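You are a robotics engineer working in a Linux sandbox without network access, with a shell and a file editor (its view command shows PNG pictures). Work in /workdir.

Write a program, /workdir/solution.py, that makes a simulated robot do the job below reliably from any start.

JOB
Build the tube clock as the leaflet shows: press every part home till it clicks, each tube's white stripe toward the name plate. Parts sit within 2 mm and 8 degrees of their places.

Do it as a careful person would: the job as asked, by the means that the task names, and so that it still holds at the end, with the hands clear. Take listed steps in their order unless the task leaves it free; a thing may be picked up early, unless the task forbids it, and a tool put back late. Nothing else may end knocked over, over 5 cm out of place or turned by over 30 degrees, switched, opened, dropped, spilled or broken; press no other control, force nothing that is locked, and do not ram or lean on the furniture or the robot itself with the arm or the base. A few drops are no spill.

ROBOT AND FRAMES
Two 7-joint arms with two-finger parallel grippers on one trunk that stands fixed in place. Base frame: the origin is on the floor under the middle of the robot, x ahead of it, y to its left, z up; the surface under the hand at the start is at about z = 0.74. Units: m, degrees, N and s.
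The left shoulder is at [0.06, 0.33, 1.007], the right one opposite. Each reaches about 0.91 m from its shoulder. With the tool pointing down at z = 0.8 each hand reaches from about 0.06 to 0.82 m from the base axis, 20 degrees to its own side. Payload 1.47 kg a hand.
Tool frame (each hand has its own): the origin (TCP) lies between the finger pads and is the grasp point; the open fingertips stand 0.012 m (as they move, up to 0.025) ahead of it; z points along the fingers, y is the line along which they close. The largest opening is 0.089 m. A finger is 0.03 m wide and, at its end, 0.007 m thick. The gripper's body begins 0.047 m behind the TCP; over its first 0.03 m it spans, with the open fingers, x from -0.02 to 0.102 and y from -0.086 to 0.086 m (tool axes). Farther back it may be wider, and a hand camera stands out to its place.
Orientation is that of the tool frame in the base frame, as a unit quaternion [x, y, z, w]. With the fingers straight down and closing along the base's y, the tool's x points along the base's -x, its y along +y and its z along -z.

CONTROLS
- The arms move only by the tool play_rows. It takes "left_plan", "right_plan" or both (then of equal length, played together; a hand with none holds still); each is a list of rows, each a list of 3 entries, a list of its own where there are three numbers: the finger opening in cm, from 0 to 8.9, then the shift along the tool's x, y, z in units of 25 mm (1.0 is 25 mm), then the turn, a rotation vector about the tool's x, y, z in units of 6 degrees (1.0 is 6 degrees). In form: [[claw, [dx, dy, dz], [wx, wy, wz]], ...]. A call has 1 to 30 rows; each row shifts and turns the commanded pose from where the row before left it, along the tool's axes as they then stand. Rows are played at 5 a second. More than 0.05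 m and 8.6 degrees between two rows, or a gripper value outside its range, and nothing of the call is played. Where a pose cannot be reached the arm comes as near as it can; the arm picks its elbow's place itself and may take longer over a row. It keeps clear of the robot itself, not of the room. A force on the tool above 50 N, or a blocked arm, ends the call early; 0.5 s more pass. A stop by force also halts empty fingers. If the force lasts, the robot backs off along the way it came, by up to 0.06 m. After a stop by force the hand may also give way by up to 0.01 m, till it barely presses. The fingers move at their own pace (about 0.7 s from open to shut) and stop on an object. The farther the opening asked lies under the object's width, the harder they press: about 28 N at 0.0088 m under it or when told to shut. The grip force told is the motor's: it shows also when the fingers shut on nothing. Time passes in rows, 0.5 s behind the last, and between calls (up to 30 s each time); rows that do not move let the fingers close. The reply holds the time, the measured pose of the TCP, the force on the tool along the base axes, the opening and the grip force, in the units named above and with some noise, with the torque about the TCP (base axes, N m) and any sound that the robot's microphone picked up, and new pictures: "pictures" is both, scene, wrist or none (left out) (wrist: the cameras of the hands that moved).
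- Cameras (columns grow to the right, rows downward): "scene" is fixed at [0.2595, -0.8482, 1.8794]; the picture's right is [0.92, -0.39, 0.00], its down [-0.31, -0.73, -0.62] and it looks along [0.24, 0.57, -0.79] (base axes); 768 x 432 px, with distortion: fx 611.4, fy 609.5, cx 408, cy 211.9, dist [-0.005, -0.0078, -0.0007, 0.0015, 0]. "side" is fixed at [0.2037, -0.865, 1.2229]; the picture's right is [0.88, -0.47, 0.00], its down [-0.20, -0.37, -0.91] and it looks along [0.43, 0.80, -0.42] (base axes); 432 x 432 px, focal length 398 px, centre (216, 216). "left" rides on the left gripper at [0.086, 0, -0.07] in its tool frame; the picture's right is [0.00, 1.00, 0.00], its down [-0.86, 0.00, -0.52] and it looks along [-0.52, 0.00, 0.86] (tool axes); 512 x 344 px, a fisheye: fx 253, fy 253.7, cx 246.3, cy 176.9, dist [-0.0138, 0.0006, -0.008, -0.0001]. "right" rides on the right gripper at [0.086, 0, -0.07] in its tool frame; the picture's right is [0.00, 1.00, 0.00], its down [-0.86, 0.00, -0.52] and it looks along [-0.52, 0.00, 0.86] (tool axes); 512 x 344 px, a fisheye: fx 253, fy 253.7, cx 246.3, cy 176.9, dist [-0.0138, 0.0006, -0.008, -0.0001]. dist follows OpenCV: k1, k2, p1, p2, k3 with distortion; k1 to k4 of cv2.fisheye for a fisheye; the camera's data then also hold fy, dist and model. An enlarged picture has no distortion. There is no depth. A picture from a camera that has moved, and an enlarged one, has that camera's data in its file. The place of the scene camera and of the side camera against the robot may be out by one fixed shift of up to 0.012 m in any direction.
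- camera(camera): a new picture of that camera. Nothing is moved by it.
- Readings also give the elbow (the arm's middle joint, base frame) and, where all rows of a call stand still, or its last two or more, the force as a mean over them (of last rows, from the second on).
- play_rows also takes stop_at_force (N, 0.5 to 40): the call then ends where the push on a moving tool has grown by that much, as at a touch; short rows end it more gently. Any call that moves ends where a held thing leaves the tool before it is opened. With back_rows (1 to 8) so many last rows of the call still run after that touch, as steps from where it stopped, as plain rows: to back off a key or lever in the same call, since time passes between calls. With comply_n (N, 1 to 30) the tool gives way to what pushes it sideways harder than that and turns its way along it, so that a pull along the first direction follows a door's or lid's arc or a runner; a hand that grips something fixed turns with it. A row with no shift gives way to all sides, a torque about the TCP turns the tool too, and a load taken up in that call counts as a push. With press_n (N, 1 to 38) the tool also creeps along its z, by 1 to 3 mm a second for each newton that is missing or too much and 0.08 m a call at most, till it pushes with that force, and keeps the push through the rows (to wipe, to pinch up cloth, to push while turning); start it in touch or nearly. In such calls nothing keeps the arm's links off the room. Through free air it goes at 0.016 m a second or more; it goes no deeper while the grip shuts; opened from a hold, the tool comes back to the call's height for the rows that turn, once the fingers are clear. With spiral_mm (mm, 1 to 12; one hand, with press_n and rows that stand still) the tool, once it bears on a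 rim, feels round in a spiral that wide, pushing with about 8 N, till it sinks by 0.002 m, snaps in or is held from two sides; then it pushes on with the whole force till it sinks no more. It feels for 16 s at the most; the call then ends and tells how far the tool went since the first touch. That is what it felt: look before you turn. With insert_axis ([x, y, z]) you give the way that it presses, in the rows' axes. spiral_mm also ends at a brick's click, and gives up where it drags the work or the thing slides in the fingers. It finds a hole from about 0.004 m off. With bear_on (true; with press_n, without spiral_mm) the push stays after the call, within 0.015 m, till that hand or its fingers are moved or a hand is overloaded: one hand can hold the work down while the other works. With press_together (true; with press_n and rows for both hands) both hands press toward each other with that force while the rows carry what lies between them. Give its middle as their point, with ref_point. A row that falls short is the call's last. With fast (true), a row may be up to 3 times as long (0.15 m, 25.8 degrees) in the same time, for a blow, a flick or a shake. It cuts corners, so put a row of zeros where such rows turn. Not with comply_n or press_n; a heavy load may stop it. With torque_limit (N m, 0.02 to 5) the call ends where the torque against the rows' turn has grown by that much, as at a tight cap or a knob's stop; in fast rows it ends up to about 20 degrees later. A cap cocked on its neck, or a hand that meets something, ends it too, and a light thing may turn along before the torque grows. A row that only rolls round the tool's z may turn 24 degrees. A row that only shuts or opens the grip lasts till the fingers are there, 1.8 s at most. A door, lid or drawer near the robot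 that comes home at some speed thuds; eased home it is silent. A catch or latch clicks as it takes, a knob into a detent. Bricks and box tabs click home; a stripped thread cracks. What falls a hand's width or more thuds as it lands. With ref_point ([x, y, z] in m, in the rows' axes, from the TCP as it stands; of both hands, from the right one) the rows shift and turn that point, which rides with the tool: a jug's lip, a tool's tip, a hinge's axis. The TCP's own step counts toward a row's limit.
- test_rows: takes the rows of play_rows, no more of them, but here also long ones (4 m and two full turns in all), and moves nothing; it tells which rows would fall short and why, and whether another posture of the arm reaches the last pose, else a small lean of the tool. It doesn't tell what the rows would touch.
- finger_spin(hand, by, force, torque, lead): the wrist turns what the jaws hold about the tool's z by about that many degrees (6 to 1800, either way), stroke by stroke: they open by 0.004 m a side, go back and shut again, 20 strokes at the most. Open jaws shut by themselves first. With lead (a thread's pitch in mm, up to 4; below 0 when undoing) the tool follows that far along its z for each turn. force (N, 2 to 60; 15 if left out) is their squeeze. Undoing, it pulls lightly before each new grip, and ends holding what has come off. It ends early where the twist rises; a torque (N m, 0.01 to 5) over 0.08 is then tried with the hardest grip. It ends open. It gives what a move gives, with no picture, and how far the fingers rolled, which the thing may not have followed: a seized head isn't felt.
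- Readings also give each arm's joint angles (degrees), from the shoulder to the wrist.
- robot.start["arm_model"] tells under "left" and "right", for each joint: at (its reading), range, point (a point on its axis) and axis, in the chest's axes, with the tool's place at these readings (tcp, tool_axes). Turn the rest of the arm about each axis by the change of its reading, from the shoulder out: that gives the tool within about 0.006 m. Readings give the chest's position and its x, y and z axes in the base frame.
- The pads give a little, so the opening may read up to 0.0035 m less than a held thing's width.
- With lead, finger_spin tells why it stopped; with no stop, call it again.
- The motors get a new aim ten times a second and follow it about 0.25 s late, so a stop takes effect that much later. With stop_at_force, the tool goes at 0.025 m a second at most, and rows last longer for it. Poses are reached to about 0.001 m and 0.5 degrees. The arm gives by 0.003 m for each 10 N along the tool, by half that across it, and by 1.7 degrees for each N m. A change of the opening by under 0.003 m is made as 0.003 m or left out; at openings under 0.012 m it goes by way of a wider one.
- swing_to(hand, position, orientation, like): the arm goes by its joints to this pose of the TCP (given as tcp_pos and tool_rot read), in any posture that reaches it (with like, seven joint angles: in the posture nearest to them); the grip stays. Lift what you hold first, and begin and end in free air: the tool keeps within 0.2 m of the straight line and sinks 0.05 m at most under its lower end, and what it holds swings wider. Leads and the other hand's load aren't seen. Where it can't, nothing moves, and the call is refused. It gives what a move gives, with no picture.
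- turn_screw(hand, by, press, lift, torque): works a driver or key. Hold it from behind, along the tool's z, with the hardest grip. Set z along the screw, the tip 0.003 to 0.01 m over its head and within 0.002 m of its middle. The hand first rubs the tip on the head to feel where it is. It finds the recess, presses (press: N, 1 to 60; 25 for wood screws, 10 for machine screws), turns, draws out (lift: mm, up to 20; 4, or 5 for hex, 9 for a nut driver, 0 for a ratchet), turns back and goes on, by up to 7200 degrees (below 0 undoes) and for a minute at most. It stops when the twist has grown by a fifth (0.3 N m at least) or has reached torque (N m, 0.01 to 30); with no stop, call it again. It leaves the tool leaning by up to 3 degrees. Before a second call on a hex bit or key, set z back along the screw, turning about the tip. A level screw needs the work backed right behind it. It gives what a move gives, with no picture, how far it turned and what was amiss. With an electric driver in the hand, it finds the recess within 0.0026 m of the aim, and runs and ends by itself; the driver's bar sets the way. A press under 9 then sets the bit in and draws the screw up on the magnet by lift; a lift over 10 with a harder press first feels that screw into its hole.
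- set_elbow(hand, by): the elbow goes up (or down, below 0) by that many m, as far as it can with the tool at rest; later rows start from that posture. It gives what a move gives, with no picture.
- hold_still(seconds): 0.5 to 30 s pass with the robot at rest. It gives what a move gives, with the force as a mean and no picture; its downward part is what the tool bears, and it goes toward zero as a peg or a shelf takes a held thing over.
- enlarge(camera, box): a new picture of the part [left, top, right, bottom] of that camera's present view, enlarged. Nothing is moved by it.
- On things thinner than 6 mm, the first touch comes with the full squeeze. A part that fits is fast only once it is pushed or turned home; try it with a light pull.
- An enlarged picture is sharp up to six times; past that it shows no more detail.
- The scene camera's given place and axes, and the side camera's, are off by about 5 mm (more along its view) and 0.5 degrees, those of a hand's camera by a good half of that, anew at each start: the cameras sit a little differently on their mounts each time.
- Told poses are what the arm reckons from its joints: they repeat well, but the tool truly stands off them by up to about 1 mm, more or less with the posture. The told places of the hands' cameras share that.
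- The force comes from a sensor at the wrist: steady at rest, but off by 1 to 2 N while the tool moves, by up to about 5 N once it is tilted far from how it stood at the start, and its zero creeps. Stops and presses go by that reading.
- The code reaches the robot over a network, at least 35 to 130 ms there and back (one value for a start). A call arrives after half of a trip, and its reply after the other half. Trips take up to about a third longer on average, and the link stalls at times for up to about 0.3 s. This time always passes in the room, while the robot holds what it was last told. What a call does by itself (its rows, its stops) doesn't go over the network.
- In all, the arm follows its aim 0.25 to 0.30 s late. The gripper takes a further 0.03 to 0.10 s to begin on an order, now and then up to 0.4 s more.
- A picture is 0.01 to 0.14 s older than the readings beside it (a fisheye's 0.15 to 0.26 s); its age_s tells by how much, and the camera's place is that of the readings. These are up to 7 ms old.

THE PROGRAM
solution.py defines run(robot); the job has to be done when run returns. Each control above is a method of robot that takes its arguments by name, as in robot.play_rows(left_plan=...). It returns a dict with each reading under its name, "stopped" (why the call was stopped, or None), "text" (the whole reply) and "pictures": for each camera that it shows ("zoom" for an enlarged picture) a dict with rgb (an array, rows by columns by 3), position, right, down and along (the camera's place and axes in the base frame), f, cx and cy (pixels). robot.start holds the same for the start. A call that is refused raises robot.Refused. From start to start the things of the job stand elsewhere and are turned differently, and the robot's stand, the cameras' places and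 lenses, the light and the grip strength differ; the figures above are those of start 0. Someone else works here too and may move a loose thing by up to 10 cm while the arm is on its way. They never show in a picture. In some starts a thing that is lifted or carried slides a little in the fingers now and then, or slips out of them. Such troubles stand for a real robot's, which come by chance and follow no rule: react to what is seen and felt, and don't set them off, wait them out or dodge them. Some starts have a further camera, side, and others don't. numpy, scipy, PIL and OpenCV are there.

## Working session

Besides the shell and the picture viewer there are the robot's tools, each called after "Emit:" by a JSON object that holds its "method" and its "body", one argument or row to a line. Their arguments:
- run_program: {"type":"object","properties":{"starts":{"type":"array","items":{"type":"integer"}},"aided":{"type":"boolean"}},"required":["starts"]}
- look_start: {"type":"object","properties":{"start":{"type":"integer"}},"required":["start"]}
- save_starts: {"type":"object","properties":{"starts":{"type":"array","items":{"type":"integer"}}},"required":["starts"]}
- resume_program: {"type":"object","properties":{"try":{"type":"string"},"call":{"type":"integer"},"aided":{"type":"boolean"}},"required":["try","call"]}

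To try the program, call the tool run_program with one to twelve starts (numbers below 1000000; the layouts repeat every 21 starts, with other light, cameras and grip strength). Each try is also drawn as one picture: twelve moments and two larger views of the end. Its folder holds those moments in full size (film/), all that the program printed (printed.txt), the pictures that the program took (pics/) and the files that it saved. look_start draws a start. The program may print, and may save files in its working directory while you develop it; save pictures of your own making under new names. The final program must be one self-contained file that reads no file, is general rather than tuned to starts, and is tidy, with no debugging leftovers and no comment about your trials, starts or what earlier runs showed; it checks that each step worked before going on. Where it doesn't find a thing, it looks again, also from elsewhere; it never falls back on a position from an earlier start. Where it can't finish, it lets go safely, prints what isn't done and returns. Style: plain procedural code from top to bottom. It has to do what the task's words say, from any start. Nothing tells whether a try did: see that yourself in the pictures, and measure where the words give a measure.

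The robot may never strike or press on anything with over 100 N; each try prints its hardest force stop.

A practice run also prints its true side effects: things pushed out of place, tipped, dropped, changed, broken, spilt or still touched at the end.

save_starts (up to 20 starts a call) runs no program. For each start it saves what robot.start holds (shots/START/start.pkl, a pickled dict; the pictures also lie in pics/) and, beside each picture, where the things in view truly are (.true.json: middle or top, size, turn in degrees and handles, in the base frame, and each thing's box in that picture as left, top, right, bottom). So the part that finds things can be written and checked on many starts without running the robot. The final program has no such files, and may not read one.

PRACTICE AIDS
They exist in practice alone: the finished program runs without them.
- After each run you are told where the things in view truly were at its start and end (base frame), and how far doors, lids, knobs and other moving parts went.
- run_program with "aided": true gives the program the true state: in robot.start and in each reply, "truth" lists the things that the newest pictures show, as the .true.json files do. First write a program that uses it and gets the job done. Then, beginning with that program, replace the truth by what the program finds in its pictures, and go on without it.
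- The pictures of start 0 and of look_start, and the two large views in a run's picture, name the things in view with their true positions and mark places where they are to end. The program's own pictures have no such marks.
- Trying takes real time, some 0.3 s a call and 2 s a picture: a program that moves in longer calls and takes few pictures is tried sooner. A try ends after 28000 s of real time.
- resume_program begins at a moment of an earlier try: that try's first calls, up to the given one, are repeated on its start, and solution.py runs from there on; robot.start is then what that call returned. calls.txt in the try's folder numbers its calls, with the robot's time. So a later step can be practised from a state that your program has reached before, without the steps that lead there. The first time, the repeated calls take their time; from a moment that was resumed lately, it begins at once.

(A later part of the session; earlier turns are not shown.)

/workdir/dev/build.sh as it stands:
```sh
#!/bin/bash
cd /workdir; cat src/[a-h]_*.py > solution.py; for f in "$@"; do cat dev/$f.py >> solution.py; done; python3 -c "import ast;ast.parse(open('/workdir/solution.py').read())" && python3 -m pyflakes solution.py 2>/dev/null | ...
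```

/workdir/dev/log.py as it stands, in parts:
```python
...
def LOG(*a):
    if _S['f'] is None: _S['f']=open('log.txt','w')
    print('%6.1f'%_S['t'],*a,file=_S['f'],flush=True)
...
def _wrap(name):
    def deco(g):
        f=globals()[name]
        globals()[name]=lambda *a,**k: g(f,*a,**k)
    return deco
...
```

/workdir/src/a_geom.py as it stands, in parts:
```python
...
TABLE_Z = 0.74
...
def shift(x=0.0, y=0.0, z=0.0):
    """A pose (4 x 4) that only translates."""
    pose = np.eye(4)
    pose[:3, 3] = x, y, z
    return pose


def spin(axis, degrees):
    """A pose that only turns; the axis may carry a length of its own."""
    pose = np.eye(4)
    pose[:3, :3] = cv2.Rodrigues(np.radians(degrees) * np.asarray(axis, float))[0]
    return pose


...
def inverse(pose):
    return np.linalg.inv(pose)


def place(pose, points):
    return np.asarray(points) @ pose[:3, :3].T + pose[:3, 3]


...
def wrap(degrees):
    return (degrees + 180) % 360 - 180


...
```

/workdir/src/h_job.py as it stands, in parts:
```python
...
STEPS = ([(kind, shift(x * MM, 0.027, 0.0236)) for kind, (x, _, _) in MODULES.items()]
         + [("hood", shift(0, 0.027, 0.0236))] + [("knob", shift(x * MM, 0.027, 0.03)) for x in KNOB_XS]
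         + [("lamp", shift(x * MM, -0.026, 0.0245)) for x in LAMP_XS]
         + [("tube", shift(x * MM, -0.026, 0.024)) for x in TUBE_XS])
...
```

```bash
cd /workdir; cat > dev/judge.py <<'E'


KIND={'clock plinth':'plinth','logic module':'logic','timer module':'timer','power module':'power','buzzer module':'buzzer','smoked hood':'hood','brass knob':'knob','dot lamp':'lamp','glow tube':'tube'}
@_wrap('run')
def _(f,robot):
    try: f(robot)
    finally:
        T=robot.camera(camera='scene').get('truth')
        if T:
            P=[t for t in T if 'plinth' in t['name']][0]; P0=[t for t in robot.start['truth'] if 'plinth' in t['name']][0]
            F=shift(*P['centre'][:2],TABLE_Z)@spin(Z,P['yaw']); out='JUDGE plinth moved %.0f mm %.0f deg;'%(1000*np.hypot(*(np.array(P['centre'])-P0['centre'])[:2]),wrap(P['yaw']-P0['yaw']))
            for kind,seat in STEPS:
                ts=[t for t in T if KIND.get(t['name'])==kind]
                if not ts: out+=' %s?'%kind; continue
                t=min(ts,key=lambda t:np.hypot(*(place(inverse(F),t['centre'])-seat[:3,3])[:2])); e=(place(inverse(F),t['centre'])-seat[:3,3])*1000
                dz=(t['foot_top_z'][0]-TABLE_Z-seat[2,3])*1000; yaw=wrap(t['yaw']-P['yaw'])
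                if kind=='hood': yaw=wrap(2*yaw)/2
                if kind in('knob','lamp'): yaw=0
                bad=np.hypot(*e[:2])>2 or abs(dz)>2 or abs(yaw)>5 or t['tilt']>3
                out+=' %s%s(%.0f,%.0f,%.0f,%d)'%('BAD-' if bad else '',kind[:2],*e[:2],dz,yaw) if bad or kind=='tube' else ''
            LOG(out)
E
cat > dev/sum.sh <<'E'
#!/bin/bash
# usage: sum.sh run_number
for d in /workdir/runs/$1_start*; do echo "## ${d##*/} $(tail -1 $d/calls.txt)"; grep -h "!!!!!\|SKIP\|SLIDE\|JUDGE\|PUSH" $d/log.txt | grep -v "PUSH [a-z]* .  8:[-0-9.(,)]* \(16:[-0-9.(,)]* \)\?[0-9]*:[-0-9.(,)]*snap 2:" | sed 's/(\([-0-9.]*,[-0-9.]*\))//g; s/  */ /g' | cut -c1-${2:-200}; done
E
chmod +x dev/sum.sh; dev/build.sh log skip judge
```

```text
1348 solution.py
```

Emit:
{"method": "run_program", "body": {
  "starts": [1,4,7,9,12,13],
  "aided": true
}}

```text
start 1: the program ran to its end; ended at 1120 s after 758 calls; force stops 0; side effects: none; picture: runs/023_start1/film.png
truly, at the start (base frame, m): clock plinth middle [0.589, 0.07, 0.76], turned -90.0 degrees; logic module middle [0.433, 0.082, 0.748], turned -71.0 degrees; timer module middle [0.733, 0.32, 0.748], turned 169.0 degrees; power module middle [0.457, 0.366, 0.75], turned -165.0 degrees; buzzer module middle [0.714, 0.003, 0.749], turned -158.0 degrees; smoked hood middle [0.441, -0.257, 0.753], turned 139.0 degrees; brass knob middle [0.556, -0.101, 0.748], turned 19.0 degrees; brass knob middle [0.693, 0.152, 0.748], turned -120.0 degrees; dot lamp middle [0.59, 0.362, 0.762], turned -50.0 degrees; dot lamp middle [0.716, 0.045, 0.762], turned -144.0 degrees; glow tube middle [0.519, 0.54, 0.771], turned -16.0 degrees; glow tube middle [0.595, 0.458, 0.771], turned -106.0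 degrees; glow tube middle [0.513, 0.607, 0.771], turned 57.0 degrees; glow tube middle [0.69, -0.071, 0.771], turned 138.0 degrees; glow tube middle [0.577, -0.255, 0.771], turned 72.0 degrees; glow tube middle [0.456, 0.007, 0.771], turned 159.0 degrees
truly, at the end (base frame, m): clock plinth middle [0.589, 0.07, 0.76], turned -90.0 degrees; logic module middle [0.615, 0.125, 0.773], turned -90.0 degrees; timer module middle [0.615, 0.08, 0.772], turned -90.0 degrees; power module middle [0.615, 0.04, 0.773], turned -90.0 degrees; buzzer module middle [0.615, 0.004, 0.772], turned -89.0 degrees; smoked hood middle [0.615, 0.07, 0.777], turned -90.0 degrees; brass knob middle [0.615, 0.178, 0.777], turned 32.0 degrees; brass knob middle [0.615, -0.038, 0.777], turned -37.0 degrees; dot lamp middle [0.562, 0.027, 0.786], turned -59.0 degrees; dot lamp middle [0.562, 0.113, 0.786], turned 107.0 degrees; glow tube middle [0.562, -0.001, 0.795], turned -90.0 degrees; glow tube middle [0.562, 0.171, 0.795], turned -90.0 degrees; glow tube middle [0.562, -0.031, 0.795], turned -91.0 degrees; glow tube middle [0.562, 0.085, 0.795], turned -87.0 degrees; glow tube middle [0.562, 0.055, 0.795], turned -89.0 degrees; glow tube middle [0.562, 0.141, 0.795], turned -91.0 degrees
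Setback: the logic slipped
Setback: no logic is where it was seen
The clock is built.

start 4: the program ran to its end; ended at 1122 s after 777 calls; force stops 0; side effects: none; picture: runs/023_start4/film.png
truly, at the start (base frame, m): clock plinth middle [0.586, -0.039, 0.76], turned -88.0 degrees; logic module middle [0.792, 0.238, 0.748], turned -89.0 degrees; timer module middle [0.579, 0.181, 0.748], turned -141.0 degrees; power module middle [0.688, -0.025, 0.75], turned 130.0 degrees; buzzer module middle [0.438, 0.154, 0.749], turned -39.0 degrees; smoked hood middle [0.555, -0.412, 0.753], turned -97.0 degrees; brass knob middle [0.716, -0.146, 0.748], turned -140.0 degrees; brass knob middle [0.443, 0.045, 0.748], turned -39.0 degrees; dot lamp middle [0.716, 0.054, 0.762], turned -85.0 degrees; dot lamp middle [0.674, -0.092, 0.762], turned 72.0 degrees; glow tube middle [0.506, 0.309, 0.771], turned 10.0 degrees; glow tube middle [0.454, 0.343, 0.771], turned 65.0 degrees; glow tube middle [0.615, 0.25, 0.771], turned -151.0 degrees; glow tube middle [0.739, 0.012, 0.771], turned 32.0 degrees; glow tube middle [0.516, -0.213, 0.771], turned -110.0 degrees; glow tube middle [0.447, -0.101, 0.771], turned 106.0 degrees
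truly, at the end (base frame, m): clock plinth middle [0.585, -0.04, 0.76], turned -88.0 degrees; logic module middle [0.609, 0.015, 0.772], turned -88.0 degrees; timer module middle [0.611, -0.029, 0.772], turned -87.0 degrees; power module middle [0.612, -0.069, 0.773], turned -88.0 degrees; buzzer module middle [0.614, -0.105, 0.772], turned -87.0 degrees; smoked hood middle [0.611, -0.039, 0.777], turned 92.0 degrees; brass knob middle [0.607, 0.069, 0.777], turned -94.0 degrees; brass knob middle [0.616, -0.147, 0.777], turned 59.0 degrees; dot lamp middle [0.557, 0.002, 0.786], turned -172.0 degrees; dot lamp middle [0.56, -0.084, 0.786], turned -129.0 degrees; glow tube middle [0.561, -0.112, 0.795], turned -88.0 degrees; glow tube middle [0.559, -0.056, 0.795], turned -84.0 degrees; glow tube middle [0.562, -0.142, 0.795], turned -88.0 degrees; glow tube middle [0.554, 0.06, 0.795], turned -88.0 degrees; glow tube middle [0.558, -0.026, 0.795], turned -88.0 degrees; glow tube middle [0.556, 0.03, 0.795], turned -88.0 degrees
Setback: the fingers did not get the timer
The clock is built.

start 7: the program ran to its end; ended at 1216 s after 801 calls; force stops 0; side effects: none; picture: runs/023_start7/film.png
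truly, at the start (base frame, m): clock plinth middle [0.46, -0.014, 0.76], turned 15.0 degrees; logic module middle [0.462, 0.22, 0.748], turned 63.0 degrees; timer module middle [0.783, 0.263, 0.748], turned -90.0 degrees; power module middle [0.43, -0.14, 0.75], turned 141.0 degrees; buzzer module middle [0.607, 0.33, 0.749], turned 46.0 degrees; smoked hood middle [0.708, -0.528, 0.753], turned -16.0 degrees; brass knob middle [0.791, 0.124, 0.748], turned 94.0 degrees; brass knob middle [0.762, 0.043, 0.748], turned 110.0 degrees; dot lamp middle [0.47, 0.287, 0.762], turned -165.0 degrees; dot lamp middle [0.675, -0.215, 0.762], turned 52.0 degrees; glow tube middle [0.525, 0.164, 0.771], turned -65.0 degrees; glow tube middle [0.691, -0.018, 0.771], turned 61.0 degrees; glow tube middle [0.779, 0.347, 0.771], turned 65.0 degrees; glow tube middle [0.475, -0.236, 0.771], turned 94.0 degrees; glow tube middle [0.597, -0.166, 0.771], turned 32.0 degrees; glow tube middle [0.554, -0.413, 0.771], turned 13.0 degrees
truly, at the end (base frame, m): clock plinth middle [0.46, -0.014, 0.76], turned 15.0 degrees; logic module middle [0.401, -0.003, 0.772], turned 15.0 degrees; timer module middle [0.444, 0.009, 0.772], turned 15.0 degrees; power module middle [0.482, 0.019, 0.773], turned 15.0 degrees; buzzer module middle [0.517, 0.028, 0.772], turned 14.0 degrees; smoked hood middle [0.453, 0.011, 0.777], turned -165.0 degrees; brass knob middle [0.349, -0.017, 0.777], turned -83.0 degrees; brass knob middle [0.558, 0.039, 0.777], turned 121.0 degrees; dot lamp middle [0.425, -0.051, 0.786], turned 51.0 degrees; dot lamp middle [0.508, -0.029, 0.786], turned 64.0 degrees; glow tube middle [0.564, -0.014, 0.795], turned 15.0 degrees; glow tube middle [0.398, -0.058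, 0.795], turned 13.0 degrees; glow tube middle [0.369, -0.066, 0.795], turned 15.0 degrees; glow tube middle [0.481, -0.036, 0.795], turned 15.0 degrees; glow tube middle [0.535, -0.022, 0.795], turned 14.0 degrees; glow tube middle [0.452, -0.044, 0.795], turned 15.0 degrees
Setback: the fingers did not get the logic
Setback: the logic slipped
The clock is built.

start 9: the program ran to its end; ended at 1065 s after 710 calls; force stops 0; side effects: none; picture: runs/023_start9/film.png
truly, at the start (base frame, m): clock plinth middle [0.517, 0.03, 0.76], turned 157.0 degrees; logic module middle [0.64, 0.455, 0.748], turned -3.0 degrees; timer module middle [0.714, 0.514, 0.748], turned -159.0 degrees; power module middle [0.506, 0.176, 0.75], turned 13.0 degrees; buzzer module middle [0.579, 0.472, 0.749], turned 11.0 degrees; smoked hood middle [0.456, -0.188, 0.753], turned 1.0 degrees; brass knob middle [0.695, 0.134, 0.748], turned -56.0 degrees; brass knob middle [0.794, -0.243, 0.748], turned -126.0 degrees; dot lamp middle [0.674, 0.238, 0.762], turned 21.0 degrees; dot lamp middle [0.727, -0.001, 0.762], turned -179.0 degrees; glow tube middle [0.55, 0.559, 0.771], turned -175.0 degrees; glow tube middle [0.626, 0.34, 0.771], turned 102.0 degrees; glow tube middle [0.609, 0.213, 0.771], turned 48.0 degrees; glow tube middle [0.77, -0.036, 0.771], turned 164.0 degrees; glow tube middle [0.569, -0.113, 0.771], turned 127.0 degrees; glow tube middle [0.654, -0.242, 0.771], turned 10.0 degrees
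truly, at the end (base frame, m): clock plinth middle [0.516, 0.029, 0.76], turned 158.0 degrees; logic module middle [0.556, -0.015, 0.772], turned 158.0 degrees; timer module middle [0.515, 0.001, 0.772], turned 158.0 degrees; power module middle [0.478, 0.016, 0.773], turned 158.0 degrees; buzzer module middle [0.445, 0.03, 0.772], turned 158.0 degrees; smoked hood middle [0.506, 0.005, 0.777], turned 158.0 degrees; brass knob middle [0.606, -0.035, 0.777], turned -81.0 degrees; brass knob middle [0.406, 0.045, 0.777], turned 8.0 degrees; dot lamp middle [0.566, 0.038, 0.786], turned -134.0 degrees; dot lamp middle [0.486, 0.07, 0.786], turned -81.0 degrees; glow tube middle [0.512, 0.06, 0.795], turned 158.0 degrees; glow tube middle [0.62, 0.016, 0.795], turned 158.0 degrees; glow tube middle [0.592, 0.028, 0.795], turned 158.0 degrees; glow tube middle [0.46, 0.081, 0.795], turned 158.0 degrees; glow tube middle [0.54, 0.049, 0.795], turned 158.0 degrees; glow tube middle [0.432, 0.092, 0.795], turned 158.0 degrees
Setback: the knob slipped
The clock is built.

start 12: the program ran to its end; ended at 1054 s after 724 calls; force stops 0; side effects: none; picture: runs/023_start12/film.png
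truly, at the start (base frame, m): clock plinth middle [0.53, -0.056, 0.76], turned -85.0 degrees; logic module middle [0.739, -0.067, 0.748], turned -45.0 degrees; timer module middle [0.585, 0.328, 0.748], turned -174.0 degrees; power module middle [0.418, 0.126, 0.75], turned -154.0 degrees; buzzer module middle [0.558, 0.279, 0.749], turned 160.0 degrees; smoked hood middle [0.506, -0.411, 0.753], turned 170.0 degrees; brass knob middle [0.56, -0.316, 0.748], turned -178.0 degrees; brass knob middle [0.732, 0.116, 0.748], turned 116.0 degrees; dot lamp middle [0.553, 0.423, 0.762], turned 133.0 degrees; dot lamp middle [0.439, -0.306, 0.762], turned 44.0 degrees; glow tube middle [0.863, 0.34, 0.771], turned -134.0 degrees; glow tube middle [0.509, 0.163, 0.771], turned 77.0 degrees; glow tube middle [0.827, 0.199, 0.771], turned 118.0 degrees; glow tube middle [0.749, -0.393, 0.771], turned -29.0 degrees; glow tube middle [0.674, 0.042, 0.771], turned 75.0 degrees; glow tube middle [0.659, -0.436, 0.771], turned 123.0 degrees
truly, at the end (base frame, m): clock plinth middle [0.529, -0.057, 0.76], turned -85.0 degrees; logic module middle [0.55, -0.001, 0.772], turned -85.0 degrees; timer module middle [0.554, -0.045, 0.772], turned -85.0 degrees; power module middle [0.557, -0.085, 0.773], turned -85.0 degrees; buzzer module middle [0.56, -0.12, 0.772], turned -85.0 degrees; smoked hood middle [0.555, -0.054, 0.777], turned -85.0 degrees; brass knob middle [0.564, -0.162, 0.777], turned -77.0 degrees; brass knob middle [0.545, 0.053, 0.777], turned -175.0 degrees; dot lamp middle [0.506, -0.102, 0.786], turned 33.0 degrees; dot lamp middle [0.498, -0.016, 0.786], turned 133.0 degrees; glow tube middle [0.508, -0.13, 0.795], turned -84.0 degrees; glow tube middle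 [0.511, -0.16, 0.795], turned -83.0 degrees; glow tube middle [0.493, 0.041, 0.795], turned -85.0 degrees; glow tube middle [0.5, -0.044, 0.795], turned -85.0 degrees; glow tube middle [0.503, -0.074, 0.795], turned -85.0 degrees; glow tube middle [0.495, 0.012, 0.795], turned -85.0 degrees
Setback: the fingers did not get the hood
The clock is built.

start 13: the program ran to its end; ended at 908 s after 646 calls; force stops 0; side effects: none; picture: runs/023_start13/film.png
truly, at the start (base frame, m): clock plinth middle [0.448, 0.057, 0.76], turned -61.0 degrees; logic module middle [0.477, 0.373, 0.748], turned 68.0 degrees; timer module middle [0.511, 0.524, 0.748], turned 7.0 degrees; power module middle [0.746, 0.419, 0.75], turned -27.0 degrees; buzzer module middle [0.732, 0.142, 0.749], turned -10.0 degrees; smoked hood middle [0.583, -0.205, 0.753], turned -79.0 degrees; brass knob middle [0.751, -0.259, 0.748], turned -160.0 degrees; brass knob middle [0.455, 0.238, 0.748], turned 168.0 degrees; dot lamp middle [0.747, 0.184, 0.762], turned -128.0 degrees; dot lamp middle [0.462, -0.266, 0.762], turned 106.0 degrees; glow tube middle [0.633, 0.193, 0.771], turned -82.0 degrees; glow tube middle [0.638, 0.498, 0.771], turned -72.0 degrees; glow tube middle [0.684, 0.162, 0.771], turned 36.0 degrees; glow tube middle [0.76, -0.051, 0.771], turned -34.0 degrees; glow tube middle [0.592, 0.186, 0.771], turned -4.0 degrees; glow tube middle [0.516, -0.118, 0.771], turned 59.0 degrees
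truly, at the end (base frame, m): clock plinth middle [0.447, 0.057, 0.76], turned -61.0 degrees; logic module middle [0.444, 0.117, 0.772], turned -61.0 degrees; timer module middle [0.465, 0.078, 0.772], turned -60.0 degrees; power module middle [0.484, 0.043, 0.773], turned -61.0 degrees; buzzer module middle [0.502, 0.012, 0.772], turned -60.0 degrees; smoked hood middle [0.47, 0.069, 0.777], turned -61.0 degrees; brass knob middle [0.418, 0.164, 0.777], turned -93.0 degrees; brass knob middle [0.522, -0.025, 0.777], turned 98.0 degrees; dot lamp middle [0.403, 0.081, 0.786], turned 103.0 degrees; dot lamp middle [0.444, 0.006, 0.786], turned 55.0 degrees; glow tube middle [0.389, 0.106, 0.795], turned -61.0 degrees; glow tube middle [0.472, -0.045, 0.795], turned -62.0 degrees; glow tube middle [0.431, 0.031, 0.795], turned -61.0 degrees; glow tube middle [0.416, 0.057, 0.795], turned -64.0 degrees; glow tube middle [0.458, -0.018, 0.795], turned -61.0 degrees; glow tube middle [0.375, 0.132, 0.795], turned -63.0 degrees
The clock is built.
```

```bash
cd /workdir; ls; cat dev/build.sh; cat dev/sum.sh; wc -l src/*; dev/sum.sh 023 200 | head -150
```

```text
__pycache__
dev
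pics
runs
shots
solution.py
src
start0
v
#!/bin/bash
cd /workdir; cat src/[a-h]_*.py > solution.py; for f in "$@"; do cat dev/$f.py >> solution.py; done; python3 -c "import ast;ast.parse(open('/workdir/solution.py').read())" && python3 -m pyflakes solution.py 2>/dev/null | grep -v "redefinition"; wc -l solution.py
#!/bin/bash
# usage: sum.sh run_number
for d in /workdir/runs/$1_start*; do echo "## ${d##*/} $(tail -1 $d/calls.txt)"; grep -h "!!!!!\|SKIP\|SLIDE\|JUDGE\|PUSH" $d/log.txt | grep -v "PUSH [a-z]* .  8:[-0-9.(,)]* \(16:[-0-9.(,)]* \)\?[0-9]*:[-0-9.(,)]*snap 2:" | sed 's/(\([-0-9.]*,[-0-9.]*\))//g; s/  */ /g' | cut -c1-${2:-200}; done
   67 src/a_geom.py
   70 src/b_model.py
  168 src/c_vision.py
  175 src/d_find.py
  209 src/e_motion.py
  106 src/f_world.py
  164 src/g_plan.py
  272 src/h_job.py
 1231 total
## 023_start1 758 1120.2 s camera
 220.6 SLIDE logic #28 0.89 [ 0.4 0. -4.9 -0. 5.4 0. ]
 228.3 PUSH logic l 8:5.8 16:3.6
 228.3 !!!!! Setback('the logic slipped')
 315.7 !!!!! Setback('no logic is where it was seen')
 399.0 !!!!! Setback('no logic is where it was seen')
 399.0 SKIP ('logic', np.float64(-0.054))
 452.4 PUSH buzzer r 8:5.5 16:5.4 w16:-0.4snap 2:-0.3
 502.0 PUSH power l 8:5.6 16:5.3 w16:0.0snap 2:0.1
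 544.2 SLIDE hood #67 1.30 [-0.5 -0. -6.1 0. 0.5 -0.2]
 557.9 PUSH hood r 8:4.8 w9:0.2 20:-0.0 26:-1.0snap 2:-1.0
 609.6 PUSH knob l 8:4.2 w9:1.0 20:-1.8snap 2:-1.9
 657.1 PUSH knob l 8:8.8 w9:0.6 20:-1.8snap 2:-1.8
1059.2 SLIDE tube #120 0.63 [ 0.5 -0.1 -1.7 -0.5 -0.1 -0. ]
1120.1 JUDGE plinth moved 0 mm 0 deg; BAD-lo(-1,-1,-1,0) tu(-0,-1,0,0) tu(0,-1,0,-1) tu(-0,-1,0,3) tu(0,-1,0,1) tu(-0,-1,0,0) tu(0,-1,0,-1)
## 023_start12 724 1054.1 s camera
 141.6 PUSH timer l 8:6.1 16:5.3 w16:-0.4snap 2:-0.3
 198.1 PUSH logic r 8:5.7 16:5.1 w16:-0.4snap 2:-0.4
 251.8 PUSH buzzer l 8:5.9 16:5.4 w16:-0.3snap 2:-0.2
 328.9 !!!!! Setback('the fingers did not get the hood')
 410.2 SLIDE hood #49 1.19 [-0.3 -0.1 -6.6 -0.1 0.1 -0. ]
 420.7 PUSH hood r 8:-0.1 20:-0.2 26:-1.6snap 2:-1.4
 521.4 PUSH knob r 8:4.9 w9:0.7 20:-2.1snap 2:-2.1
 571.6 PUSH lamp r 8:4.3 w9:0.2 20:-0.9snap 2:-0.9
 614.5 SLIDE lamp #69 0.82 [ 0. 0. -2.1 -0.5 0.1 0.1]
 885.3 SLIDE tube #96 0.61 [ 0.2 0.2 -1.6 -0. 0.5 -0.1]
 892.8 PUSH tube l 8:0.7snap 2:0.7
1054.0 JUDGE plinth moved 1 mm 0 deg; tu(0,-1,0,0) tu(-1,-2,0,0) tu(-0,-2,0,0) tu(-0,-1,0,0) tu(-0,-1,0,1) tu(0,-1,0,2)
## 023_start13 646 908.0 s camera
 145.4 PUSH timer l 8:5.9 16:5.0 w16:-0.4snap 2:-0.1
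 192.6 PUSH logic l 8:5.6 16:4.9 w16:-0.4snap 2:-0.2
 241.4 PUSH buzzer l 8:5.7 16:5.3 w16:-0.3snap 2:-0.2
 279.1 SLIDE power #34 0.68 [-0.2 -0. -1.1 -0. 2. 0. ]
 294.2 PUSH power l 8:5.8 16:5.5 w16:4.7 w16:-0.1snap 2:0.1
 332.7 SLIDE hood #39 1.38 [-1.2 -0.1 -0.9 -0.2 0.2 0.1]
 346.6 PUSH hood r 8:5.8 w9:0.3 20:0.1 26:-0.6snap 2:-0.6
 394.7 PUSH knob r 8:4.6 w9:0.7 20:-1.6snap 2:-1.6
 584.8 PUSH tube r 8:0.3snap 2:0.3
 838.3 PUSH tube l 8:5.0 w9:1.1 20:0.3snap 2:0.3
 891.8 SLIDE tube #97 0.55 [-0.2 0.1 -1.7 -0.5 0.2 -0.2]
 907.9 JUDGE plinth moved 1 mm 0 deg; tu(0,-1,0,-2) tu(0,-1,0,0) tu(-0,-1,0,-3) tu(-0,-1,0,0) tu(-0,-1,0,0) tu(0,-2,0,-1)
## 023_start4 777 1122.4 s camera
 117.5 !!!!! Setback('the fingers did not get the timer')
 221.2 PUSH timer l 8:6.2 16:5.0 w16:-0.4snap 2:-0.3
 258.6 SLIDE logic #33 1.27 [ 0.3 -0. -2.7 -0. 4. -0. ]
 308.6 PUSH logic l 8:5.5 16:5.2 w16:-0.3snap 2:-0.2
 358.0 PUSH buzzer r 8:5.4 16:4.8 w16:-0.6snap 2:-0.5
 488.7 SLIDE hood #57 0.89 [-1.1 -0.1 4. -0.1 7.6 0.2]
 501.6 PUSH hood r 8:16.3 w9:12.2 w9:10.5 2:13.6
 509.5 SLIDE hood #59 0.76 [-1.4 0. -3.8 0.1 3. 0. ]
 519.6 PUSH hood r 8:0.2 20:-0.1 26:-1.0snap 2:-1.0
 570.2 PUSH knob r 8:8.9 w9:0.7 20:-1.9snap 2:-2.0
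 625.5 PUSH knob r 8:4.0 w9:0.7 20:-0.9snap 2:-0.9
1047.4 SLIDE tube #113 0.63 [ 0.3 -0. -1.8 -0.1 0.1 0. ]
1054.4 PUSH tube l 8:0.7snap 2:0.3
1122.4 JUDGE plinth moved 1 mm 0 deg; tu(-0,-1,0,0) tu(0,-1,0,0) tu(0,-0,0,0) tu(0,-1,0,4) tu(0,-0,0,0) tu(0,-1,0,0)
## 023_start7 800 1216.1 s camera
 195.8 PUSH timer l 8:5.2 16:4.8 w16:-0.2snap 2:-0.2
 220.1 !!!!! Setback('the fingers did not get the logic')
 314.1 !!!!! Setback('the logic slipped')
 418.4 PUSH logic r 8:5.0 16:4.7 w16:-0.2snap 2:0.1
 470.9 PUSH buzzer l 8:6.4 16:6.0 w16:-0.7snap 2:-0.6
 524.9 PUSH power r 8:5.3 16:4.9 w16:-0.5snap 2:-0.5
 566.0 SLIDE hood #64 1.11 [ 0. 0.2 -3.9 -0. 0.2 -0. ]
 577.8 PUSH hood r 8:0.7 20:0.5 26:-0.7snap 2:-0.6
 638.2 PUSH knob l 8:5.9 w9:0.8 20:-1.6snap 2:-1.4
 858.6 SLIDE tube #91 0.80 [ 0. -0.3 -3.2 0.5 -0.3 0.7]
1216.0 JUDGE plinth moved 0 mm 0 deg; tu(-0,-1,0,0) tu(-0,-0,0,-2) tu(-0,-1,0,0) tu(-0,-1,0,0) tu(-1,-1,0,-1) tu(-1,-1,0,0)
## 023_start9 710 1064.8 s camera
 146.3 PUSH timer l 8:5.8 16:5.2 w16:-0.2snap 2:-0.1
 197.4 PUSH logic l 8:5.3 16:4.9 w16:-0.6snap 2:-0.6
 247.4 PUSH buzzer l 8:5.1 16:4.9 w16:-0.4snap 2:-0.4
 303.4 PUSH power l 8:5.4 16:5.1 w16:-0.1snap 2:-0.0
 353.8 PUSH hood r 8:0.0 20:-0.1 26:-1.2snap 2:-1.2
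 434.7 !!!!! Setback('the knob slipped')
 518.6 SLIDE knob #60 1.01 [ 0.2 0.4 -0. 0.4 -2.8 0.9]
 530.7 PUSH knob r 8:4.7 w9:0.7 20:-1.1snap 2:-0.9
 578.6 PUSH lamp l 8:-0.5snap 2:-0.5
1064.7 JUDGE plinth moved 1 mm 1 deg; tu(-0,-1,0,0) tu(0,-2,0,0) tu(0,-2,0,0) tu(0,-1,0,0) tu(0,-1,0,0) tu(0,-1,0,0)
```

```bash
cd /workdir; cat src/a_geom.py src/b_model.py src/c_vision.py
```

```text
from functools import cache
from itertools import islice

import cv2
import numpy as np
from scipy.ndimage import map_coordinates
from scipy.spatial import ConvexHull
from scipy.spatial.transform import Rotation

MM = 0.001
TABLE_Z = 0.74
HANDS = ("left", "right")
X, Y, Z = np.eye(3)
RANDOM = np.random.default_rng(0)


# ---------------------------------------------------------------- poses

def shift(x=0.0, y=0.0, z=0.0):
    """A pose (4 x 4) that only translates."""
    pose = np.eye(4)
    pose[:3, 3] = x, y, z
    return pose


def spin(axis, degrees):
    """A pose that only turns; the axis may carry a length of its own."""
    pose = np.eye(4)
    pose[:3, :3] = cv2.Rodrigues(np.radians(degrees) * np.asarray(axis, float))[0]
    return pose


def turned_about(point, yaw):
    """A turn about the upright through a point."""
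    return shift(*point) @ spin(Z, yaw) @ shift(*-point)


def inverse(pose):
    return np.linalg.inv(pose)


def place(pose, points):
    return np.asarray(points) @ pose[:3, :3].T + pose[:3, 3]


def turn_vector(pose):
    """The turn of a pose as a rotation vector in degrees."""
    return np.degrees(Rotation.from_matrix(pose[:3, :3]).as_rotvec())


def heading(vector):
    return np.degrees(np.arctan2(vector[1], vector[0]))


def wrap(degrees):
    return (degrees + 180) % 360 - 180


def tilt_of(pose):
    return np.degrees(np.arccos(np.clip(pose[2, 2], -1, 1)))


def apart(a, b):
    """The level distance between two poses."""
    return np.hypot(*(a[:2, 3] - b[:2, 3]))


# ---------------------------------------------------------------- shapes
# A thing is a list of convex solids (colour, corners, traced), lowest first, given in mm
# from the middle of its foot. The outlines of the traced solids serve for measuring.

def block(colour, x, y, z0, z1, half_x, half_y, traced=False):
    corners = [[x + a * half_x, y + b * half_y, z] for z in {z0, z1} for a in (-1, 1) for b in (-1, 1)]
    return colour, np.array(corners) * MM, traced


def lathe(colour, x, y, profile, traced=False):
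    """A round solid from its (height, radius) pairs."""
    angles = np.arange(32) * np.pi / 16
    corners = [[x + r * np.cos(a), y + r * np.sin(a), z] for z, r in profile for a in angles]
    return colour, np.array(corners) * MM, traced


def board(colour, length):
    return [block("black", 0, -9, 0, 6, length / 2 - 3, 1.3), block("black", 0, 9, 0, 6, length / 2 - 6, 1.3),
            block(colour, 0, 0, 6, 7.6, length / 2, 11.5), block(colour, 0, 0, 7.6, 7.6, length / 2, 11.5, True)]


MODULES = {"timer": (-10, 28, "red"), "logic": (-54, 44, "blue"),
           "buzzer": (66, 20, "yellow"), "power": (30, 36, "green")}
TUBE_XS = (-101, -71, -15, 15, 71, 101)
LAMP_XS = (-43, 43)
KNOB_XS = (-108, 108)

SHAPES = {
    "timer": board("red", 28) + [
        block("silver", 10.5, 2, 7.6, 10.8, 1.2, 3.8), lathe("black", -2, 1.8, [(7.6, 9), (13.6, 9)]),
        lathe("black", -2, 1.8, [(13.6, 8.3), (15.6, 8.3)]), lathe("silver", -2, 1.8, [(15.6, 7.9)], True)],
    "logic": board("blue", 44) + [
        block("black", 13, 1.5, 7.6, 9.6, 5, 4.5), block("silver", -7, 1.6, 7.6, 15.6, 12, 8.5),
        block("silver", -7, 1.6, 15.5, 15.5, 11.6, 8.1, True)],
    "buzzer": board("yellow", 20) + [
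        lathe("black", 0, 2, [(7.6, 8), (16.5, 8), (17.3, 7.2)], True), lathe("silver", 0, 2, [(17.3, 1.4)], True)],
    "power": board("green", 36) + [
        lathe("navy", 10, 2, [(7.6, 4.4), (18.3, 4.4)], True), block("yellow", -6, 1.5, 7.6, 18.1, 8.3, 8.2, True),
        block("black", -6, 1.5, 18.5, 18.5, 2.8, 8.3)],
    "hood": [block("smoke", 0, 0, 0, 26.3, 84.3, 20, True)],
    "knob": [lathe("shade", 0, 0, [(0, 11), (15, 11)]), lathe("brass", 0, 0, [(15, 10.45)], True)],
    "lamp": [lathe("brass", 0, 0, [(0, 2.3), (7, 2.3)]), lathe("black", 0, 0, [(6.8, 5.45), (25.3, 5.45)], True),
             lathe("orange", 0, 0, [(25.3, 4), (38.7, 4), (40.7, 3.46), (42.2, 2), (42.7, 0.5)], True)],
    "tube": [lathe("black", 0, 0, [(0, 6), (7.5, 6)]), lathe("black", 0, 0, [(7.6, 10.9), (16.3, 10.9)], True),
             lathe("glass", 0, 0, [(17, 9.3), (54, 9.3), (59, 5)]), lathe("beige", 0, 0, [(49, 7.6)], True)],
    "plinth": [block("brown", 0, 0, 0, 22, 129.5, 57), block("black", 0, 0, 23.6, 23.6, 124, 51.5)]
    + [block(colour, x, 27, 23.6, 23.6, length / 2 + 1, 14) for x, length, colour in MODULES.values()]
    + [block("white", x, y, 29.8, 29.8, length / 2 - short, 3.06, True)
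       for x, length, _ in MODULES.values() for y, short in ((18, 1.28), (36, 4.28))]
    + [lathe("white", x, -26, [(30.2, 12 if x in TUBE_XS else 6)], True) for x in TUBE_XS + LAMP_XS],
}


def tip_reach(gap):
    """How far the fingertips stand ahead of the TCP at an opening."""
    return np.sqrt(0.055 ** 2 - ((gap - 0.019) / 2) ** 2) - 0.0296


def hand_solids(gap):
    """The gripper in its tool frame: both fingers with their knuckles, then palm, wrist and cameras."""
    half, tip = gap / 2 / MM, tip_reach(gap) / MM
    solids = []
    for side in (-1, 1):
        solids += [block("hand", 0, side * (half + 3.5), tip - 12, tip, 15, 3.5),
                   block("hand", 0, side * (half + 7), tip - 47, tip - 12, 15.5, 7),
                   block("hand", 0, side * (34 + 0.7 * half), -70, tip - 47, 13, 24)]
    return solids + [block("hand", 0, 0, -90, -47, 24, 52), block("hand", 0, 0, -260, -90, 42, 50),
                     block("hand", 88, 0, -100, -60, 18, 15), block("hand", -48, 0, -125, -80, 14, 17)]


# ---------------------------------------------------------------- pictures

def project(picture, points):
    """The pixels at which points of the base frame show."""
    local = place(inverse(picture["pose"]), points)
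    x, y, z = local[..., 0], local[..., 1], local[..., 2]
    if picture.get("model") == "fisheye":
        radius = np.maximum(np.hypot(x, y), 1e-9)
        angle = np.arctan2(radius, z)
        scale = angle * np.polyval(np.r_[picture["dist"][::-1], 1], angle ** 2) / radius
    else:
        scale = 1 / np.maximum(z, 1e-3)
    return np.stack([picture["cx"] + picture["f"] * x * scale,
                     picture["cy"] + picture.get("fy", picture["f"]) * y * scale], -1)


def camera_pose(picture):
    pose = shift(*picture["position"])
    pose[:3, :3] = np.array([picture["right"], picture["down"], picture["along"]]).T
    return pose


def remount(picture, correction):
    """The picture with its camera set right on its mount."""
    mount = picture["mount"] @ correction
    return dict(picture, mount=mount, pose=mount @ inverse(picture["mount"]) @ picture["pose"])


def draw_solids(picture, solids, pose, size):
    """A map of which solid (counted from 1) shows at each pixel."""
    labels = np.zeros(size, np.uint8)
    for number, (_, corners, _) in enumerate(solids, 1):
        hull = cv2.convexHull(project(picture, place(pose, corners)).astype(np.float32))
        cv2.fillConvexPoly(labels, np.round(hull * 16).astype(np.int32), number, shift=4)
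    return labels


def outline(picture, corners, pose):
    """Points along a solid's outline as the camera sees it, with their outward directions."""
    pixels = project(picture, place(pose, corners))
    order = cv2.convexHull(pixels.astype(np.float32), returnPoints=False).ravel()
    ring = np.r_[order, order[0]]
    run = np.r_[0, np.cumsum(np.linalg.norm(np.diff(corners[ring], axis=0), axis=1))]
    steps = np.linspace(0, run[-1], int(np.clip(run[-1] / (2 * MM), 16, 80)), endpoint=False) + 0.3 * MM
    points = np.stack([np.interp(steps, run, corners[ring, k]) for k in range(3)], 1)
    along = np.diff(pixels[ring], axis=0)[np.searchsorted(run, steps).clip(1, len(order)) - 1]
    return points, along[:, ::-1] * [1, -1] / np.maximum(np.linalg.norm(along, axis=1), 1e-9)[:, None]


def sample(image, pixels, order=1):
    """An image's values at pixels; 0 outside it."""
    return map_coordinates(image, [pixels[..., 1], pixels[..., 0]], order=order)


def trace_edges(picture, solids, pose, reach):
    """Find a thing's outlines within reach (m) of where the pose puts them.

    Gives the model's points, the pixels found for them, the outward directions, the pixels
    per metre and the edges' contrast."""
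    labels = draw_solids(picture, solids, pose, picture["free"].shape)
    found = [(np.zeros((0, 3)), np.zeros((0, 2)), np.zeros((0, 2)), np.zeros(0), np.zeros(0))]
    for number, (colour, corners, traced) in enumerate(solids, 1):
        if not traced:
            continue
        points, normals = outline(picture, corners, pose)
        pixels = project(picture, place(pose, points))
        scale = picture["f"] / np.linalg.norm(place(pose, corners.mean(0)) - picture["pose"][:3, 3])
        steps = np.arange(-1, 1.001, 0.5 / max(2.5, round(reach * scale))) * max(2.5, round(reach * scale))
        lines = pixels[:, None] + steps[:, None] * normals[:, None]
        seen = (sample(labels, pixels - 2 * normals, 0) == number) & (sample(labels, pixels + 2 * normals, 0) < number)
        seen &= sample(picture["free"], lines, 0).all(1)
        if not seen.any():
            continue
        points, normals, pixels, lines = points[seen], normals[seen], pixels[seen], lines[seen]
        across = normals[:, None, ::-1] * [1.5, -1.5]
        profiles = np.stack([sum(sample(layer, lines + k * across) for k in (-1, 0, 1)) / 3
                             for layer in picture["layers"]], -1)
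        rim = np.stack([sample(layer, pixels - max(3, reach * scale / 2) * normals) for layer in picture["layers"]], -1)
        unlike = np.linalg.norm(profiles - (255 if colour == "white" else np.median(rim, 0)), axis=-1)
        rise = unlike[:, 2:] - unlike[:, :-2]
        rows, peak = np.arange(len(rise)), rise[:, 1:-1].argmax(1) + 1
        before, top, after = (rise[rows, peak + k] for k in (-1, 0, 1))
        offset = steps[peak + 1] + 0.25 * (before - after) / np.minimum(before - 2 * top + after, -1e-6)
        contrast = top * (top >= before) * (top >= after)
        found.append((points, pixels + offset[:, None] * normals, normals, np.full(len(points), scale), contrast))
    return [np.concatenate(column) for column in zip(*found)]


def nudge(values):
    """A small motion from three shifts (mm) and three turns (degrees)."""
    return shift(*np.asarray(values[:3]) * MM) @ spin(values[3:6], 1)


def fit_pose(pictures, solids, pose, slack, reach=3.0, mount_slack=1e-3):
    """Refine a pose by a thing's outlines.

    slack tells how far it may be off in its own axes (three times mm, three times degrees).
    Gives the pose, the share of the outline that agrees and the correction of the camera."""
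    slack = np.r_[np.maximum(slack, 1e-3), np.ones(6) * mount_slack]
    values, share = np.zeros(12), 0.0

    def corrected(values):
        return pose @ nudge(values[:6] * slack[:6]), [remount(p, nudge(values[6:] * slack[6:])) for p in pictures]

    def misses(values):
        now, views = corrected(values)
        return np.concatenate([((project(view, place(now, points)) - pixels) * normals).sum(1) / scale / MM
                               for view, (points, pixels, normals, scale, _) in zip(views, edges)])

    for step in reach, max(0.6 * reach, 0.8), max(0.3 * reach, 0.8), 0.8, 0.6:
        now, views = corrected(values)
        edges = [trace_edges(view, solids, now, step * MM) for view in views]
        weight = np.clip((np.concatenate([edge[4] for edge in edges]) - 1) / 3, 0, 1)
        if weight.sum() < 8:
            return pose, 0.0, np.eye(4)
        miss = misses(values)
        slopes = np.stack([(misses(values + 0.01 * unit) - miss) / 0.01 for unit in np.eye(12)], 1)
        change = np.zeros(12)
        for width in np.geomspace(step, 0.25 * step, 8):
            trust = weight / (1 + ((miss + slopes @ change) / width) ** 2) ** 2 / (3 * width) ** 2
            change = -np.linalg.solve(slopes.T * trust @ slopes + np.eye(12), slopes.T * trust @ miss + values)
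        values = values + change
        share = np.mean((np.abs(miss + slopes @ change) < 0.35) & (weight > 0.3))
    return corrected(values)[0], share, nudge(values[6:] * slack[6:])


def edge_map(picture):
    """Each pixel's edge as a complex number: its size tells how clear it is, its angle is twice its direction."""
    slopes = [np.dstack(np.gradient(cv2.GaussianBlur(np.sqrt(layer), (0, 0), 1))) @ [1j, 1] for layer in picture["layers"]]
    energy = cv2.GaussianBlur(np.sum(np.abs(slopes) ** 2, 0), (0, 0), 4)
    return np.sum(np.square(slopes), 0) / (energy + 15 * np.median(energy) + 1e-6)


def learn_marks(picture, solids, pose):
    """The edges that an enlarged picture shows on a thing: their places in its frame and their directions."""
    edges, camera = edge_map(picture), inverse(pose) @ picture["pose"]
    rows, columns = np.nonzero((np.abs(edges) > 0.6) & (picture["free"] > 0))
    rays = np.stack([columns - picture["cx"], rows - picture["cy"], 0 * rows + picture["f"]], 1) @ camera[:3, :3].T
    rays /= np.linalg.norm(rays, axis=1)[:, None]
    depth = np.full(len(rays), np.inf)
    for colour, corners, _ in solids:
        faces = ConvexHull(np.r_[corners, corners - 0.2 * MM * Z]).equations
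        slant = rays @ faces[:, :3].T
        crossing = (0.5 * MM - faces @ camera[:, 3]) / slant
        enter, leave = np.where(slant < 0, crossing, 0).max(1), np.where(slant > 0, crossing, 1).min(1)
        # What shows through glass is not part of the thing, and of the smoked hood only the rim is.
        hit = (enter < leave) & (leave - enter < {"glass": 0, "smoke": 4 * MM}.get(colour, 1))
        depth[hit] = np.minimum(depth, enter + 0.6 * MM)[hit]
    kept = np.nonzero(depth < np.inf)[0]
    kept = kept[::len(kept) // 700 + 1]
    return camera[:3, 3] + depth[kept, None] * rays[kept], np.angle(edges[rows[kept], columns[kept]])


def follow_marks(picture, points, angles, frame, spread):
    """How marks have moved in a frame, as for nudge; spread tells what to expect. Also gives how clear they are."""
    edges, middle, scatter = edge_map(picture), np.zeros(6), np.diag(np.square(spread))
    for blur in 5, 4, 3, 2, 1.5, 1, 1, 1, 0.7, 0.7, 0.7, 0.7:
        tries = RANDOM.multivariate_normal(middle, scatter, 500)
        turns = Rotation.from_rotvec(np.radians(tries[:, 3:])).as_matrix()
        moved = points @ turns.transpose(0, 2, 1) + tries[:, None, :3] * MM
        pixels = project(picture, place(frame, moved)).astype(np.float32)
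        scores = sum(cv2.remap(cv2.GaussianBlur(part, (0, 0), blur), pixels, None, cv2.INTER_LINEAR) @ wave / len(wave)
                     for part, wave in ((edges.real, np.cos(angles)), (edges.imag, np.sin(angles))))
        best = tries[np.argsort(0.003 * abs(scores.max()) * np.square(tries / spread).sum(1) - scores)[:40]]
        middle, scatter = best.mean(0), 1.5 * np.cov(best.T)
    return middle, scores.max()
```

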